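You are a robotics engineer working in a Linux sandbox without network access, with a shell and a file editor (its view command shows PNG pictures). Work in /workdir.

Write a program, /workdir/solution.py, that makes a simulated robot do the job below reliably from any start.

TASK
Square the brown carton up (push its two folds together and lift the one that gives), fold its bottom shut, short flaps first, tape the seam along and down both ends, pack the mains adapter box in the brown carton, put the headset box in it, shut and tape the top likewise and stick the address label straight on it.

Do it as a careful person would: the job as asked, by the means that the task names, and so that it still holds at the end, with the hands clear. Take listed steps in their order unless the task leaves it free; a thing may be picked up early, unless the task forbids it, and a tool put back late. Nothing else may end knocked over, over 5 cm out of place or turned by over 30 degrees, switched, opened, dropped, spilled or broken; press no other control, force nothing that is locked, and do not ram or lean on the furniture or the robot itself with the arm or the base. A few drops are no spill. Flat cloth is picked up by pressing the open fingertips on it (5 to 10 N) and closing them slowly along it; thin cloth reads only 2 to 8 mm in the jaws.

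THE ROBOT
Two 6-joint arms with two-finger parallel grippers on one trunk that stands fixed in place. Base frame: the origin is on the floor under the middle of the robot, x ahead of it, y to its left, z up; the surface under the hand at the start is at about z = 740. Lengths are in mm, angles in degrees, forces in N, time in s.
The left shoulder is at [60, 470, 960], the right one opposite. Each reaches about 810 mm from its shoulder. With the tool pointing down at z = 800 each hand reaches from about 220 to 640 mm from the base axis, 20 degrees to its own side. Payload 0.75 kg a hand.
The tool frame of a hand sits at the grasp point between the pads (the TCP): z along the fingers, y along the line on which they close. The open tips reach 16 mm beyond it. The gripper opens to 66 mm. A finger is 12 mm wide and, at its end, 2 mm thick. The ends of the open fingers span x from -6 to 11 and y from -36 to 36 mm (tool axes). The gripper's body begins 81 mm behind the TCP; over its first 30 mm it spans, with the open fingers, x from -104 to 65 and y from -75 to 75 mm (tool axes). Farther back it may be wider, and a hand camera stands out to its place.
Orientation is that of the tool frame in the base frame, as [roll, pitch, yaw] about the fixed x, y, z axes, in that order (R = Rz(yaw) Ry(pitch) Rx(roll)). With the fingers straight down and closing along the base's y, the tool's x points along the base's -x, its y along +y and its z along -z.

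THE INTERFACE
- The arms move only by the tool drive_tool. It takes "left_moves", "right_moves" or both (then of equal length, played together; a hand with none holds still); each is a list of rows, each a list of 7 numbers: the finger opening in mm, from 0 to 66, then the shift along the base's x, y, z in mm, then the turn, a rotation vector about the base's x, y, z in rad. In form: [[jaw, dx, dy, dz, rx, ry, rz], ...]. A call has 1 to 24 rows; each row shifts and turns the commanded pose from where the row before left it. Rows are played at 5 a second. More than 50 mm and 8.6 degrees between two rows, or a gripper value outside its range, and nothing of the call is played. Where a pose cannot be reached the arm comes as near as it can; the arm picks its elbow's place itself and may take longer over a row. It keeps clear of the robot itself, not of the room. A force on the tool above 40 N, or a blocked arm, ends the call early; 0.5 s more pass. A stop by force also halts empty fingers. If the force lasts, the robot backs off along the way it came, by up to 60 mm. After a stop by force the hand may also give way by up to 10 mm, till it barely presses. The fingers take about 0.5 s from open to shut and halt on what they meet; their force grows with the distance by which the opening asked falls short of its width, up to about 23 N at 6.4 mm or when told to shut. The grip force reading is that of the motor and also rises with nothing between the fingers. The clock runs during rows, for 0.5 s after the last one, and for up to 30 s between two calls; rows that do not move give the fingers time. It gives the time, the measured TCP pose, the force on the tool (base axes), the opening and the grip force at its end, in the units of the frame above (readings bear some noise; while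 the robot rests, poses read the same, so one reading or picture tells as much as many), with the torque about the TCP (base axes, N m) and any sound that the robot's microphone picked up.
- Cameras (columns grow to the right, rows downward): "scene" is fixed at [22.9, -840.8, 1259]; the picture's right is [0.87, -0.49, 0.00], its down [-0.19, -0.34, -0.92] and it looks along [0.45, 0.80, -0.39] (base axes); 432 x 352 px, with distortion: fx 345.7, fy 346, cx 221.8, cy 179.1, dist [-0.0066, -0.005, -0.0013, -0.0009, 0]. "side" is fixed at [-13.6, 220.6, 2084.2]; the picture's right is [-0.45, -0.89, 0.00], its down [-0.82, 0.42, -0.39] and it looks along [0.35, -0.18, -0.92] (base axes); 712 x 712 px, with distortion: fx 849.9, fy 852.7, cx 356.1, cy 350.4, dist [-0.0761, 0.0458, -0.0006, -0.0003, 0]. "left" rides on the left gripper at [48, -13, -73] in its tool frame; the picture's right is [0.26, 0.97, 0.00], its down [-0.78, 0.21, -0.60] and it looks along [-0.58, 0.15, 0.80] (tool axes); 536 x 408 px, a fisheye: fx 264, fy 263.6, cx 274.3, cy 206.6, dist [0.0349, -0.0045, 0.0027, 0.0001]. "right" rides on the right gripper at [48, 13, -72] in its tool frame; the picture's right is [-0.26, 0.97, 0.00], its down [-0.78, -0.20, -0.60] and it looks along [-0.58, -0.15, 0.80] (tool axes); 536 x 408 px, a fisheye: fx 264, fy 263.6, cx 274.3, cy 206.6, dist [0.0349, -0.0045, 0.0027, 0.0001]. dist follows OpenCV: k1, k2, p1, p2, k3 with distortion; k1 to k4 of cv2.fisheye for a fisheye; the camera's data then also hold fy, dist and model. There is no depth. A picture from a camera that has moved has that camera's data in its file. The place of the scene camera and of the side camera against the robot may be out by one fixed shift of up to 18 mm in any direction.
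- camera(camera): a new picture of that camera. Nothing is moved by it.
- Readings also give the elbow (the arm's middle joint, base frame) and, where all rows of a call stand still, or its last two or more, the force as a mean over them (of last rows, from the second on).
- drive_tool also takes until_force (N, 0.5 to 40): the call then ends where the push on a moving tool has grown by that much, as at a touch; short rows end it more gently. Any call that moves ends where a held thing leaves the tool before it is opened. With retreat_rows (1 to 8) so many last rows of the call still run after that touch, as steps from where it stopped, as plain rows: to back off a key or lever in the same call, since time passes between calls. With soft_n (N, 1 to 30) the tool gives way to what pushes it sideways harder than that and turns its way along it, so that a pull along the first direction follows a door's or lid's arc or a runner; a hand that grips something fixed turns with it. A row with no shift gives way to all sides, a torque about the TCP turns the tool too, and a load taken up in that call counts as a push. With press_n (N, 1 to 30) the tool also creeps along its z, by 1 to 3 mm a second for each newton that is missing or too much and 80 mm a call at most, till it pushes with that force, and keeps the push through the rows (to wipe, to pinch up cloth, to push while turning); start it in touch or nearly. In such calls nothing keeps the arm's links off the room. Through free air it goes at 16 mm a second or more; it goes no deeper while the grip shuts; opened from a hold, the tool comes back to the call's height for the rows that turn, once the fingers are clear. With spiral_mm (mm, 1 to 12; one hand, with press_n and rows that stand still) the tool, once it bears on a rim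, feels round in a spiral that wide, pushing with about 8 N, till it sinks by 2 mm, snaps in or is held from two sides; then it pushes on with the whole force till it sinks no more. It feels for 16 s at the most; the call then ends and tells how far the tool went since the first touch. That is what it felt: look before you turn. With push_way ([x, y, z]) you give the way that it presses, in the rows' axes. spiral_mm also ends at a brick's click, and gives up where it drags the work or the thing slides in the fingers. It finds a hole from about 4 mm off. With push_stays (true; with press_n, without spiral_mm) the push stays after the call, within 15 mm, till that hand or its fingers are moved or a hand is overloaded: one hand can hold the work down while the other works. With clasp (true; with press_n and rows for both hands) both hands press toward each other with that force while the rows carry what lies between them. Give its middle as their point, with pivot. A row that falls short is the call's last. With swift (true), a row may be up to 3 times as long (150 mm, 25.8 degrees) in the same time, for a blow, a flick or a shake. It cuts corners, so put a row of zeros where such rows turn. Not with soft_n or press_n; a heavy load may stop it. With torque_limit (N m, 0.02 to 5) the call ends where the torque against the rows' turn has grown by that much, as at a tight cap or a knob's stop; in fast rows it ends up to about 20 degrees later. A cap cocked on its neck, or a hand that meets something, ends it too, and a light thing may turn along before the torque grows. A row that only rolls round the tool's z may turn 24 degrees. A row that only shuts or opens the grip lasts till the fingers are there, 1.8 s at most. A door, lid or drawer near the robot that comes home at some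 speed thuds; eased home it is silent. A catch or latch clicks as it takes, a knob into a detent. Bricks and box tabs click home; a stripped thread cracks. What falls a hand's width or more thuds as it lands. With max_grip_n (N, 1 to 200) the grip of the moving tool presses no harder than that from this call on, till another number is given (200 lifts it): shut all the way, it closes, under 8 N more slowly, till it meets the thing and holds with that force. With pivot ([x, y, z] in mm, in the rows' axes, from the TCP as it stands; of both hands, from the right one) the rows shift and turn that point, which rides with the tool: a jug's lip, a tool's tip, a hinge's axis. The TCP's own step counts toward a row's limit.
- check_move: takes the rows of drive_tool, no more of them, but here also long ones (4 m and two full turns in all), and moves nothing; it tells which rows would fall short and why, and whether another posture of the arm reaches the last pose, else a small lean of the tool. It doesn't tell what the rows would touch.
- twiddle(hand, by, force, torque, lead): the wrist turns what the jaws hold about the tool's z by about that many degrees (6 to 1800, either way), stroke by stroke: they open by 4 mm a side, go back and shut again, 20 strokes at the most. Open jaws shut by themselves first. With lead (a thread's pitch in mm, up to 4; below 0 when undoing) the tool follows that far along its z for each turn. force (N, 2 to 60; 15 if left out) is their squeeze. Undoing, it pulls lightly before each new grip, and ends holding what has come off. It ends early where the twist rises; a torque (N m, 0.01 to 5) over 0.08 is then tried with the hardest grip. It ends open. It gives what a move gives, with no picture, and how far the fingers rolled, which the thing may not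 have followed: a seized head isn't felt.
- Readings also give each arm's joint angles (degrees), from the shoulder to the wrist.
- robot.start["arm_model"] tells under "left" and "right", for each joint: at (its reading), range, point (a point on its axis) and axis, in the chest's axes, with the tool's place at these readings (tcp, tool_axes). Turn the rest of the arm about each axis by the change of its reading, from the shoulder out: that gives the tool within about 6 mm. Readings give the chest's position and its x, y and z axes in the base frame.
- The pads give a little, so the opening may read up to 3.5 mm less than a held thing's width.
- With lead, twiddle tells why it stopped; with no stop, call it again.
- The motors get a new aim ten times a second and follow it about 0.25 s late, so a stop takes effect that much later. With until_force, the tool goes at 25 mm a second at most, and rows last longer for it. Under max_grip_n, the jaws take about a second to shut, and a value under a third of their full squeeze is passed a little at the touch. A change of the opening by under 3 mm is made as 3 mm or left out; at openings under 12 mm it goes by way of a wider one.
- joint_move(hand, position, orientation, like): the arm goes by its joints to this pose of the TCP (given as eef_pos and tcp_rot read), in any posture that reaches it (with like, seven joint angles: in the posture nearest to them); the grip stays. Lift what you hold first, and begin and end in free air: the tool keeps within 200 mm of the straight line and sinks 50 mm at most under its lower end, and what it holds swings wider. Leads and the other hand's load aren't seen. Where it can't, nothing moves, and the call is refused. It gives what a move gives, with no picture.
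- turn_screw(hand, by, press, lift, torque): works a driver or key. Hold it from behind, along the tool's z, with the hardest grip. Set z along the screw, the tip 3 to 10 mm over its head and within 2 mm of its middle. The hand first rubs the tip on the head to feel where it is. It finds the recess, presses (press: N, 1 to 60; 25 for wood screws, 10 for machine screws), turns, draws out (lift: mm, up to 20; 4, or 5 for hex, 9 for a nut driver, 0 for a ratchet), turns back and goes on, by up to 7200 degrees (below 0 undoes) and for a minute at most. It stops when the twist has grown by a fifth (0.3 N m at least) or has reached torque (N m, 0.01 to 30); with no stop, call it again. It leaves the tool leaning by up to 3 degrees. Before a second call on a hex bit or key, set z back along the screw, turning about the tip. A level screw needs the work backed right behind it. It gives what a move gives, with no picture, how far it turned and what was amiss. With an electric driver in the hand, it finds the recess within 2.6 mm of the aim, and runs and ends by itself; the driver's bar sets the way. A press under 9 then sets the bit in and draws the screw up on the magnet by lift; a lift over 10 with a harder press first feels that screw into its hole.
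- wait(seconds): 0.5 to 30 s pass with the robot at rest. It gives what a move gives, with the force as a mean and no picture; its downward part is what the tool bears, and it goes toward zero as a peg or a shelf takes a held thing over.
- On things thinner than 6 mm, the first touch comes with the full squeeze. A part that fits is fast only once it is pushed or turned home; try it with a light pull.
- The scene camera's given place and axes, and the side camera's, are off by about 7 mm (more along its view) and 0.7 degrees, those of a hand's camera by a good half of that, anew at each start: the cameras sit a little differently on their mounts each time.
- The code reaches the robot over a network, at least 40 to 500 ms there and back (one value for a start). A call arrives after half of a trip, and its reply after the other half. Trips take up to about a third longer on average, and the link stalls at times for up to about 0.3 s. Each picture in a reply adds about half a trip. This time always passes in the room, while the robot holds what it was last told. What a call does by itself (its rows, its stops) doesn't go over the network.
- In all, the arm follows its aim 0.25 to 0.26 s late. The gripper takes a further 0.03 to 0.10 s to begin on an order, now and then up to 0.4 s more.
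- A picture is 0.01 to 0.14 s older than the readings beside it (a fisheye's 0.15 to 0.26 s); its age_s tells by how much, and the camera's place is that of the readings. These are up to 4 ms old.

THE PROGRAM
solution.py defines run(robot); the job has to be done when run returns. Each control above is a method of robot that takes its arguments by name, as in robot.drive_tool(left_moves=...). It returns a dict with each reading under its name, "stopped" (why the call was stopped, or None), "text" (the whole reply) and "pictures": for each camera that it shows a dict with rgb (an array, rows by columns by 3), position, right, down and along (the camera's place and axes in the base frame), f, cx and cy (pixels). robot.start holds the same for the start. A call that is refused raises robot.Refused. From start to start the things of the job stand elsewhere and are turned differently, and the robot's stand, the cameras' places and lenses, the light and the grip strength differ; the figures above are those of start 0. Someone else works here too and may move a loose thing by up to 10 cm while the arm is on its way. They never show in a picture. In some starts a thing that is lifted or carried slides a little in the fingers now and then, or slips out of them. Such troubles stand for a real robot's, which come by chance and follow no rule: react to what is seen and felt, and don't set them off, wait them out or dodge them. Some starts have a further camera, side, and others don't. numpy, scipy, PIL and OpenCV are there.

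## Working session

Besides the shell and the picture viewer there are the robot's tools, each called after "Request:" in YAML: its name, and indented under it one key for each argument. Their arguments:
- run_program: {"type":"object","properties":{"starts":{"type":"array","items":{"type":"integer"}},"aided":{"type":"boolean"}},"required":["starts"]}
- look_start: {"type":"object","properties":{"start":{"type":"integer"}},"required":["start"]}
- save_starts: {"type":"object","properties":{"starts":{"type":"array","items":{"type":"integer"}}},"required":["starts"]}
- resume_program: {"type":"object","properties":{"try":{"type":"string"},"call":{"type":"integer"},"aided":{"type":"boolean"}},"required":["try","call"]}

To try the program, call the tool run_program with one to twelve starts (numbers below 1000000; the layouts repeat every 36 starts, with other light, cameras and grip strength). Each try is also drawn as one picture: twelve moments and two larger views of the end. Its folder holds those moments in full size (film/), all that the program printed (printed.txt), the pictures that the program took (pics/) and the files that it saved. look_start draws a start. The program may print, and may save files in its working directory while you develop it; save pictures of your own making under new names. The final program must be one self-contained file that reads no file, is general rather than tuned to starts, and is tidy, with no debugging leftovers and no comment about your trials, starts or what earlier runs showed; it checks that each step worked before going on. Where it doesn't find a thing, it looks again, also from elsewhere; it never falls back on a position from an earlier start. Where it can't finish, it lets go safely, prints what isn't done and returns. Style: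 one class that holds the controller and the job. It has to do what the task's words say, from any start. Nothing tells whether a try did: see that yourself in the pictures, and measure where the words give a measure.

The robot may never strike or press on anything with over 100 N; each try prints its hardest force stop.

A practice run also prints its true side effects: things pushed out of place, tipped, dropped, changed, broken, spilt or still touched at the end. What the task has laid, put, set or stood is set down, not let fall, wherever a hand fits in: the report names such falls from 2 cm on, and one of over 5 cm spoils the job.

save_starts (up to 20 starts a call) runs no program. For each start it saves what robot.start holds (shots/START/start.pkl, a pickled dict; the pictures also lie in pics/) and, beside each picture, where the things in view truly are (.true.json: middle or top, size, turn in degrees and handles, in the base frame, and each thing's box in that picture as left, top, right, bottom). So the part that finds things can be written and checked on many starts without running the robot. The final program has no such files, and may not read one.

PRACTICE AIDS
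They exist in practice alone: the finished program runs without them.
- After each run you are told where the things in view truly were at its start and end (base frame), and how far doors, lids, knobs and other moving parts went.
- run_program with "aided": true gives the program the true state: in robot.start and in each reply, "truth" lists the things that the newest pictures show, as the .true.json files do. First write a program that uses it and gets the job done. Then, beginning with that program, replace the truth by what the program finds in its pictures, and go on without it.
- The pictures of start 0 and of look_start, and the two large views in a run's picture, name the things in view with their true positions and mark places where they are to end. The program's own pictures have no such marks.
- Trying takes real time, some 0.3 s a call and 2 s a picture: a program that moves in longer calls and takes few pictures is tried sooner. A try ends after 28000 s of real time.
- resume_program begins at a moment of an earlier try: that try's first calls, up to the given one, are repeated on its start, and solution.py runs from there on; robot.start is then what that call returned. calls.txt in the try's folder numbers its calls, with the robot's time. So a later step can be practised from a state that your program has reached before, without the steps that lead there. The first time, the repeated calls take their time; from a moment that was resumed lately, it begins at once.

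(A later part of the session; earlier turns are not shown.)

View /workdir/view/a.png

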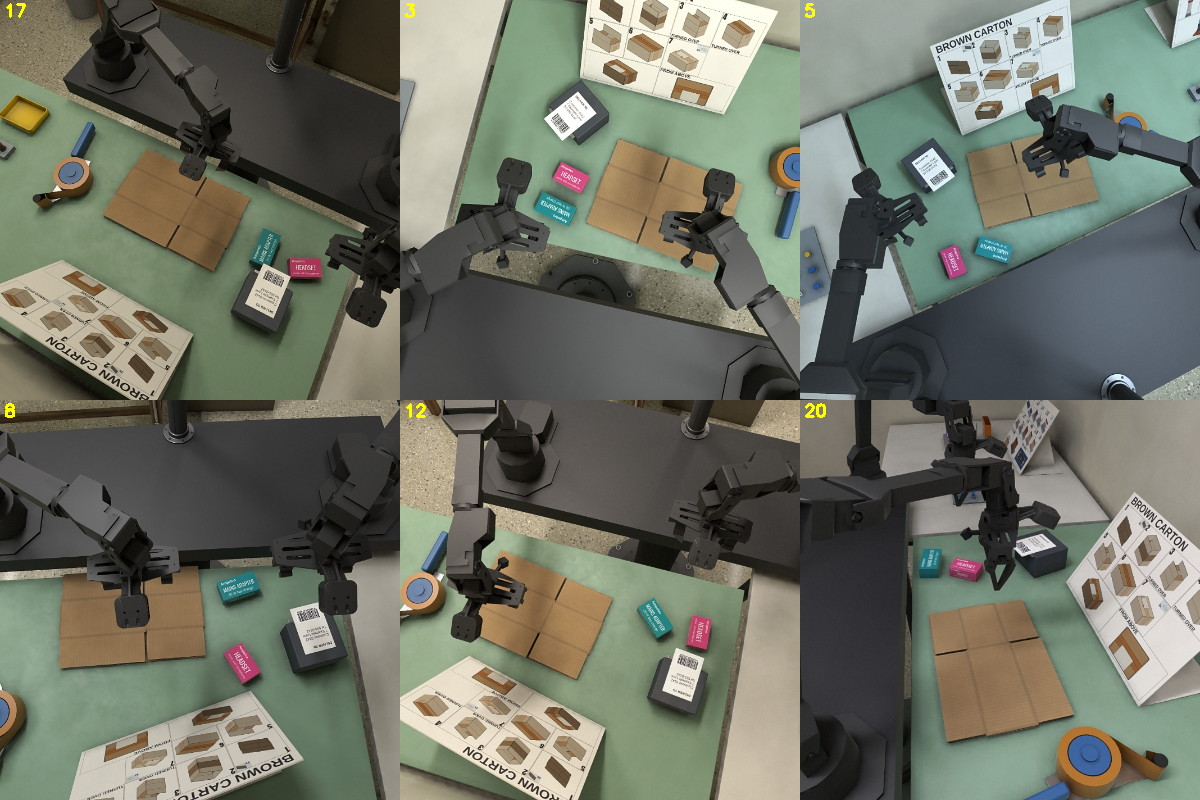

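```bash
cd /workdir; ls; wc -l tools/*.py solution.py
```

```text
pics
runs
shots
solution.py
start0
tools
view
  167 tools/dev.py
  144 tools/dev_old.py
   41 tools/dry.py
   21 tools/e1.py
   42 tools/e2.py
   31 tools/e3.py
   11 tools/film.py
   32 tools/geo.py
   11 tools/gun.py
   85 tools/job.py
   19 tools/kfit.py
   17 tools/lib0.py
   11 tools/rect.py
   23 tools/servo.py
   11 tools/show.py
   92 tools/sq.py
   13 tools/v.py
   14 solution.py
  785 total
```

```bash
cd /workdir; cat tools/dev.py
```

```text
import numpy as np, cv2, pickle, os, json
from scipy.spatial.transform import Rotation as Rot
np.set_printoptions(precision=1,suppress=True,linewidth=200)
A=lambda *a: np.array(a,float)
X,Y,Z=np.eye(3)
def rot(axis,deg): return Rot.from_rotvec(np.asarray(axis,float)/np.linalg.norm(axis)*np.radians(deg)).as_matrix()
def unit(v): v=np.asarray(v,float); return v/np.linalg.norm(v)
def frame(z,y):
    z=unit(z); y=unit(np.asarray(y,float)-z*np.dot(y,z)); return np.column_stack([np.cross(y,z),y,z])
def frame_x(z,x):
    z=unit(z); x=unit(np.asarray(x,float)-z*np.dot(x,z)); return np.column_stack([x,np.cross(z,x),z])
DOWN=np.diag([-1.,1,-1])
SH={'left':A(60,470,960),'right':A(60,-470,960)}
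SG={'left':-1,'right':1}
LO=A(-175,-104,2,-175,-105,-175); HI=A(175,70,178,175,126,175)
def fk(h,q,full=False):
    s=SG[h]; R1=rot(Z,s*q[0]); el=SH[h]+R1@rot(Y,q[1])@A(60,0,300)
    R3=R1@rot(Y,q[1]+q[2]); w=el+R3[:,2]*300
    R=R3@rot(Z,s*q[3])@rot(Y,q[4])@rot(Z,s*q[5]); p=w+R[:,2]*199.7
    return (p,R,el,w) if full else (p,R)
def ik(h,p,R,like=None,both=False):
    s=SG[h]; w=p-R[:,2]*199.7-SH[h]; az=np.degrees(np.arctan2(w[1],w[0])); r=np.hypot(w[0],w[1]); d=np.linalg.norm(w); a=305.94;b=300
    if d>a+b: return None
    base=np.degrees(np.arctan2(r,w[2])); al=np.degrees(np.arccos((a*a+d*d-b*b)/(2*a*d))); be=np.degrees(np.arccos((b*b+d*d-a*a)/(2*b*d)))
    q2=base-al-11.31; q3=base+be-q2
    M=(rot(Z,az)@rot(Y,q2+q3)).T@R; out=[]
    for sg in (1,-1):
        q5=sg*np.degrees(np.arccos(np.clip(M[2,2],-1,1))); q4=np.degrees(np.arctan2(sg*M[1,2],sg*M[0,2])); q6=np.degrees(np.arctan2(sg*M[2,1],-sg*M[2,0]))
        out.append(A(s*az,q2,q3,s*q4,q5,s*q6))
    if both: return out
    if like is None: return out[0]
    return min(out,key=lambda q:np.abs(q-like).sum())
def margin(q): return -99 if q is None else float(np.minimum(q-LO,HI-q).min())
def project(c,P):
    P=np.atleast_2d(P)-c['position']; x=P@c['right']; y=P@c['down']; z=P@c['along']; k=c['dist']
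    if c['model']=='fisheye':
        r=np.hypot(x,y)+1e-9; t=np.arctan2(r,z); t2=t*t; td=t*(1+t2*(k[0]+t2*(k[1]+t2*(k[2]+t2*k[3])))); u,v=x/r*td,y/r*td
    else:
        x=x/z;y=y/z; r2=x*x+y*y; g=1+r2*(k[0]+r2*(k[1]+r2*k[4])); u=x*g+2*k[2]*x*y+k[3]*(r2+2*x*x); v=y*g+k[2]*(r2+2*y*y)+2*k[3]*x*y
    return np.stack([c['cx']+c['f']*u,c['cy']+c['fy']*v],-1)
def rays(c,uv):
    uv=np.atleast_2d(uv).astype(float); u=(uv[:,0]-c['cx'])/c['f']; v=(uv[:,1]-c['cy'])/c['fy']; k=c['dist']
    if c['model']=='fisheye':
        td=np.hypot(u,v)+1e-9; t=td.copy()
        for _ in range(8): t2=t*t; t=td/(1+t2*(k[0]+t2*(k[1]+t2*(k[2]+t2*k[3]))))
        d=np.stack([u/td*np.sin(t),v/td*np.sin(t),np.cos(t)],-1)
    else:
        x,y=u.copy(),v.copy()
        for _ in range(8):
            r2=x*x+y*y; g=1+r2*(k[0]+r2*(k[1]+r2*k[4])); x,y=(u-2*k[2]*x*y-k[3]*(r2+2*x*x))/g,(v-k[2]*(r2+2*y*y)-2*k[3]*x*y)/g
        d=np.stack([x,y,np.ones_like(x)],-1); d/=np.linalg.norm(d,axis=1)[:,None]
    return d@np.array([c['right'],c['down'],c['along']])
def onplane(c,uv,z):
    d=rays(c,uv); return c['position']+d*((z-c['position'][2])/d[:,2])[:,None]
def ortho(c,x0,x1,y0,y1,z,res=1.):
    xs=np.arange(x1,x0,-res); ys=np.arange(y1,y0,-res); XX,YY=np.meshgrid(xs,ys,indexing='ij')
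    P=np.stack([XX,YY,np.full_like(XX,z)],-1).reshape(-1,3); uv=project(c,P); uv[(P-c['position'])@c['along']<1]=-9
    return cv2.remap(c['rgb'],uv.reshape(*XX.shape,2).astype(np.float32),None,cv2.INTER_CUBIC)
def watchdog(limit):
    import threading,sys
    def end(): print('WATCHDOG'); sys.stdout.flush(); os._exit(3)
    t=threading.Timer(limit,end); t.daemon=True; t.start()
OFF17={'left':A(.95,-.03,.32,-.84,-2.1,2.24),'right':A(.49,-.11,.22,-4.19,1.65,-.78)}
def slerp(Ra,Rb,t): return Rot.from_rotvec(Rot.from_matrix(Rb@Ra.T).as_rotvec()*t).as_matrix()@Ra
def grav(h,q):
    p,R,el,w=fk(h,q,True); s=SG[h]; R1=rot(Z,s*q[0]); R3=R1@rot(Y,q[1]+q[2]); R4=R3@rot(Z,s*q[3])
    ax=[s*Z,R1[:,1],R1[:,1],s*R3[:,2],R4[:,1],s*R[:,2]]; pt=[SH[h],SH[h],el,w,w,w]; c=w+R[:,2]*80
    return np.array([sum(m*np.cross(P-pt[j],-Z)@ax[j]/100 for m,P,jm in((1.,el,1),(.6,w,2),(.9,c,5)) if j<=jm) for j in range(6)])
def jac(h,q):
    p,R,el,w=fk(h,q,True); s=SG[h]; R1=rot(Z,s*q[0]); R3=R1@rot(Y,q[1]+q[2]); R4=R3@rot(Z,s*q[3])
    ax=[s*Z,R1[:,1],R1[:,1],s*R3[:,2],R4[:,1],s*R[:,2]]; pt=[SH[h],SH[h],el,w,w,w]
    return np.array([np.r_[np.cross(a,p-c)/1000,a] for a,c in zip(ax,pt)]).T
def servo(h,q,lean):
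    G=grav(h,q); return lean*(A(.32,.2,.28,.15,.15,.33)+abs(G)*A(0,.058,.055,0,0,0))-G*A(0,.13,.12,.6,.6,0)
COMP=A(.6,.4,.35,.7,.7,2.5)
def payload(h,q,load,lean):
    if load is None: return 0
    p,R=fk(h,q); t=jac(h,q).T@np.r_[Z*load[0],np.cross(R@load[1]/1000,Z*load[0])]*COMP
    return t+.15*abs(t)*lean
def rotvec(R): return Rot.from_matrix(R).as_rotvec()
def angle(R): return np.degrees(np.linalg.norm(rotvec(R)))
class Dev:
    def __init__(s,robot,off=None,limit=420,load=None):
        watchdog(limit)
        s.robot=robot; s.r=robot.start; s.cq={}; s.jaw={}; s.T={}; s.n=0; s.off=off or {h:np.zeros(6) for h in SH}
        s.load={}; s.sent={}; s.lean={h:np.zeros(6) for h in SH}; s.bias={h:np.zeros(6) for h in SH}
        if load:
            import glob
            S=pickle.load(open(glob.glob('/workdir/runs/%s*/ck_%s.pkl'%load)[0],'rb')); s.__dict__.update(S); s.take(robot.start); return
        s.take(robot.start)
        for h in SH: s.sync(h); s.jaw[h]=66. if s.r[h+'_finger_gap']>62 else 0.
    def ck(s,name):
        pickle.dump({k:v for k,v in s.__dict__.items() if k not in('robot','r')},open('ck_%s.pkl'%name,'wb')); print('ck',name,'t=%.1f'%s.r['time_s'])
    def take(s,r):
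        if 'left_eef_pos' in r: s.r=r
        for t in r.get('truth') or []: s.T[t['name'].replace('brown carton ','').replace('brown ','')]=t
    def sync(s,h):
        s.cq[h]=q=s.q(h); s.lean[h]=np.zeros(6); s.bias[h]=np.zeros(6); s.sent[h]=fk(h,q-s.off[h]+servo(h,q,0))
    def q(s,h): return np.delete(A(*s.r[h+'_joint angles']),2)+s.off[h]
    def pose(s,h): return fk(h,s.q(h))
    def cmd(s,h): return fk(h,s.cq[h])
    def force(s,h): return A(*s.r[h+'_ft_force'])
    def pic(s,*cams,tag=''):
        out=[]
        for c in cams:
            r=s.robot.camera(camera=c); s.take(r); p=r['pictures'][c]; out.append(p)
            s.n+=1; pickle.dump(dict(p=p,r={k:v for k,v in s.r.items() if k not in('pictures','truth')},T=dict(s.T),cam=c),open(f'p{s.n:03d}_{tag}_{c}.pkl','wb'))
        return out
    def go(s,left=None,right=None,step=30,turn=6,**kw):
        W={h:w for h,w in (('left',left),('right',right)) if w is not None}
        W={h:(w if isinstance(w,list) else [w]) for h,w in W.items()}
        cur={h:s.cmd(h) for h in W}; Q={h:[(s.cq[h],s.jaw[h])] for h in W}
        for i in range(len(next(iter(W.values())))):
            D={}; J={}
            for h in W:
                w=tuple(W[h][i])+(None,)*3; p=cur[h][0] if w[0] is None else np.asarray(w[0],float); R=cur[h][1] if w[1] is None else w[1]
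                J[h]=Q[h][-1][1] if w[2] is None else float(w[2]); D[h]=(cur[h],(p,R)); cur[h]=(p,R)
            n=max(1,*[int(np.ceil(max(np.linalg.norm(b[0]-a[0])/min(step,34),angle(b[1]@a[1].T)/min(turn,7))-1e-6)) for a,b in D.values()])
            for h,(a,b) in D.items():
                for t in np.arange(1,n+1)/n:
                    q=ik(h,a[0]+(b[0]-a[0])*t,slerp(a[1],b[1],t),Q[h][-1][0])
                    if q is None or margin(q-s.off[h])<0 or np.abs(q-Q[h][-1][0]).max()>60: raise RuntimeError(f'{h} unreachable wp{i} t{t:.2f} {b[0]} q={q} from {Q[h][-1][0]}')
                    Q[h].append((q,J[h]))
        return s.play({h:Q[h][1:] for h in W},**kw)
    def jgo(s,left=None,right=None,like={},**kw):
        W={h:w for h,w in (('left',left),('right',right)) if w is not None}; T={h:ik(h,w[0],w[1],like.get(h,s.cq[h])) for h,w in W.items()}
        for n in range(1,200):
            Q={h:[s.cq[h]+(T[h]-s.cq[h])*t for t in np.arange(n+1)/n] for h in W}; P=[[fk(h,q) for q in Q[h]] for h in W]
            if all(np.linalg.norm(b[0]-a[0])<34 and angle(b[1]@a[1].T)<7 for p in P for a,b in zip(p,p[1:])) and max(np.abs(T[h]-s.cq[h]).max() for h in W)/n<9: break
        return s.play({h:[(q,s.jaw[h] if len(W[h])<3 or W[h][2] is None else float(W[h][2])) for q in Q[h][1:]] for h in W},**kw)
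    def play(s,Q,**kw):
        N=len(next(iter(Q.values())))
        for i in range(0,N,24):
            rows={h:[] for h in Q}
            for h in Q:
                for q,jaw in Q[h][i:i+24]:
                    s.lean[h]=np.clip(s.lean[h]+(q-s.cq[h])/.1,-1,1); s.cq[h]=q; s.jaw[h]=jaw
                    p,R=fk(h,q-s.off[h]+s.bias[h]+servo(h,q,s.lean[h])+payload(h,q,s.load.get(h),s.lean[h])); p0,R0=s.sent[h]; v=rotvec(R@R0.T); v*=min(1,.149/(np.linalg.norm(v)+1e-9)); dp=(p-p0)*min(1,49.5/(np.linalg.norm(p-p0)+1e-9))
                    rows[h].append([jaw,*map(float,dp),*map(float,v)]); s.sent[h]=p0+dp,Rot.from_rotvec(v).as_matrix()@R0
            r=s.robot.drive_tool(**{h+'_moves':rows[h] for h in Q},**kw); s.take(r)
            with open('servo.log','ab') as f: pickle.dump({h:(s.cq[h],ik(h,*s.sent[h],s.cq[h])+s.off[h],s.q(h),s.force(h),A(*r[h+'_torque'])) for h in Q},f)
            extra={k:v for k,v in r.items() if k not in s.robot.start and k!='truth' and 'joints allow' not in k and 'mean force' not in k}
            if r['stopped'] or extra: print('  !',str(r['stopped'] or extra)[:170])
            if r['stopped'] or any('out of reach' in k for k in extra):
                for h in Q: s.sync(h)
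                return r['stopped'] or 'short'
    def one(s,h,*w,**kw): return s.go(**{h:list(w[0]) if isinstance(w[0],list) else w},**kw)
    def by(s,h,d,jaw=None,**kw): return s.go(**{h:(s.cmd(h)[0]+np.asarray(d,float),None,jaw)},**kw)
    def trim(s,*hs):
        for h in hs:
            e=s.cq[h]-s.q(h); e[abs(e)<.12]=0; s.bias[h]=s.bias[h]+e; s.lean[h]=np.where(e!=0,np.sign(e),s.lean[h])
        s.play({h:[(s.cq[h],s.jaw[h])] for h in hs})
    def grip(s,h,jaw,**kw): return s.go(**{h:[(None,None,jaw)]*3},**kw)
    def wait(s,t): s.take(s.robot.wait(seconds=t))
    def jm(s,h,p=None,R=None,like=None):
        q=s.cq[h] if p is None else ik(h,p,R,s.cq[h] if like is None else like); s.lean[h]=np.clip((q-s.cq[h])/.1,-1,1); s.bias[h]=np.zeros(6)
        qc=q-s.off[h]+servo(h,q,s.lean[h]); s.sent[h]=p,R=fk(h,qc)
        r=s.robot.joint_move(hand=h,position=[float(v) for v in p],orientation=[float(v) for v in Rot.from_matrix(R).as_euler('xyz',degrees=True)],like=[float(v) for v in np.insert(qc,2,0)]); s.take(r); s.cq[h]=q
        if r['stopped']: print('  !',r['stopped'])
    def say(s,tag,hands=('left','right')):
        o=f"{tag} t={s.r['time_s']:.0f}"
        for h in hands:
            p,R=s.pose(h); o+=f" |{h[0]} {p.round().astype(int)} e{(p-s.cmd(h)[0]).round().astype(int)} F{s.force(h).round().astype(int)} g{s.r[h+'_finger_gap']:.0f}"
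        print(o)
    def angles(s):
        g=lambda n:'%4s'%(int(s.T[n]['now']) if n in s.T else '?'); c=s.T['carton']
        return f"c{A(*c['centre']).astype(int)} yaw{c['yaw']:.0f} tilt{c['tilt']} walls"+''.join(g(n+' wall') for n in('left','back','right'))+' botFBLR'+''.join(g(n+' bottom flap') for n in('front','back','left','right'))+' top'+''.join(g(n+' top flap') for n in('front','back','left','right'))
```

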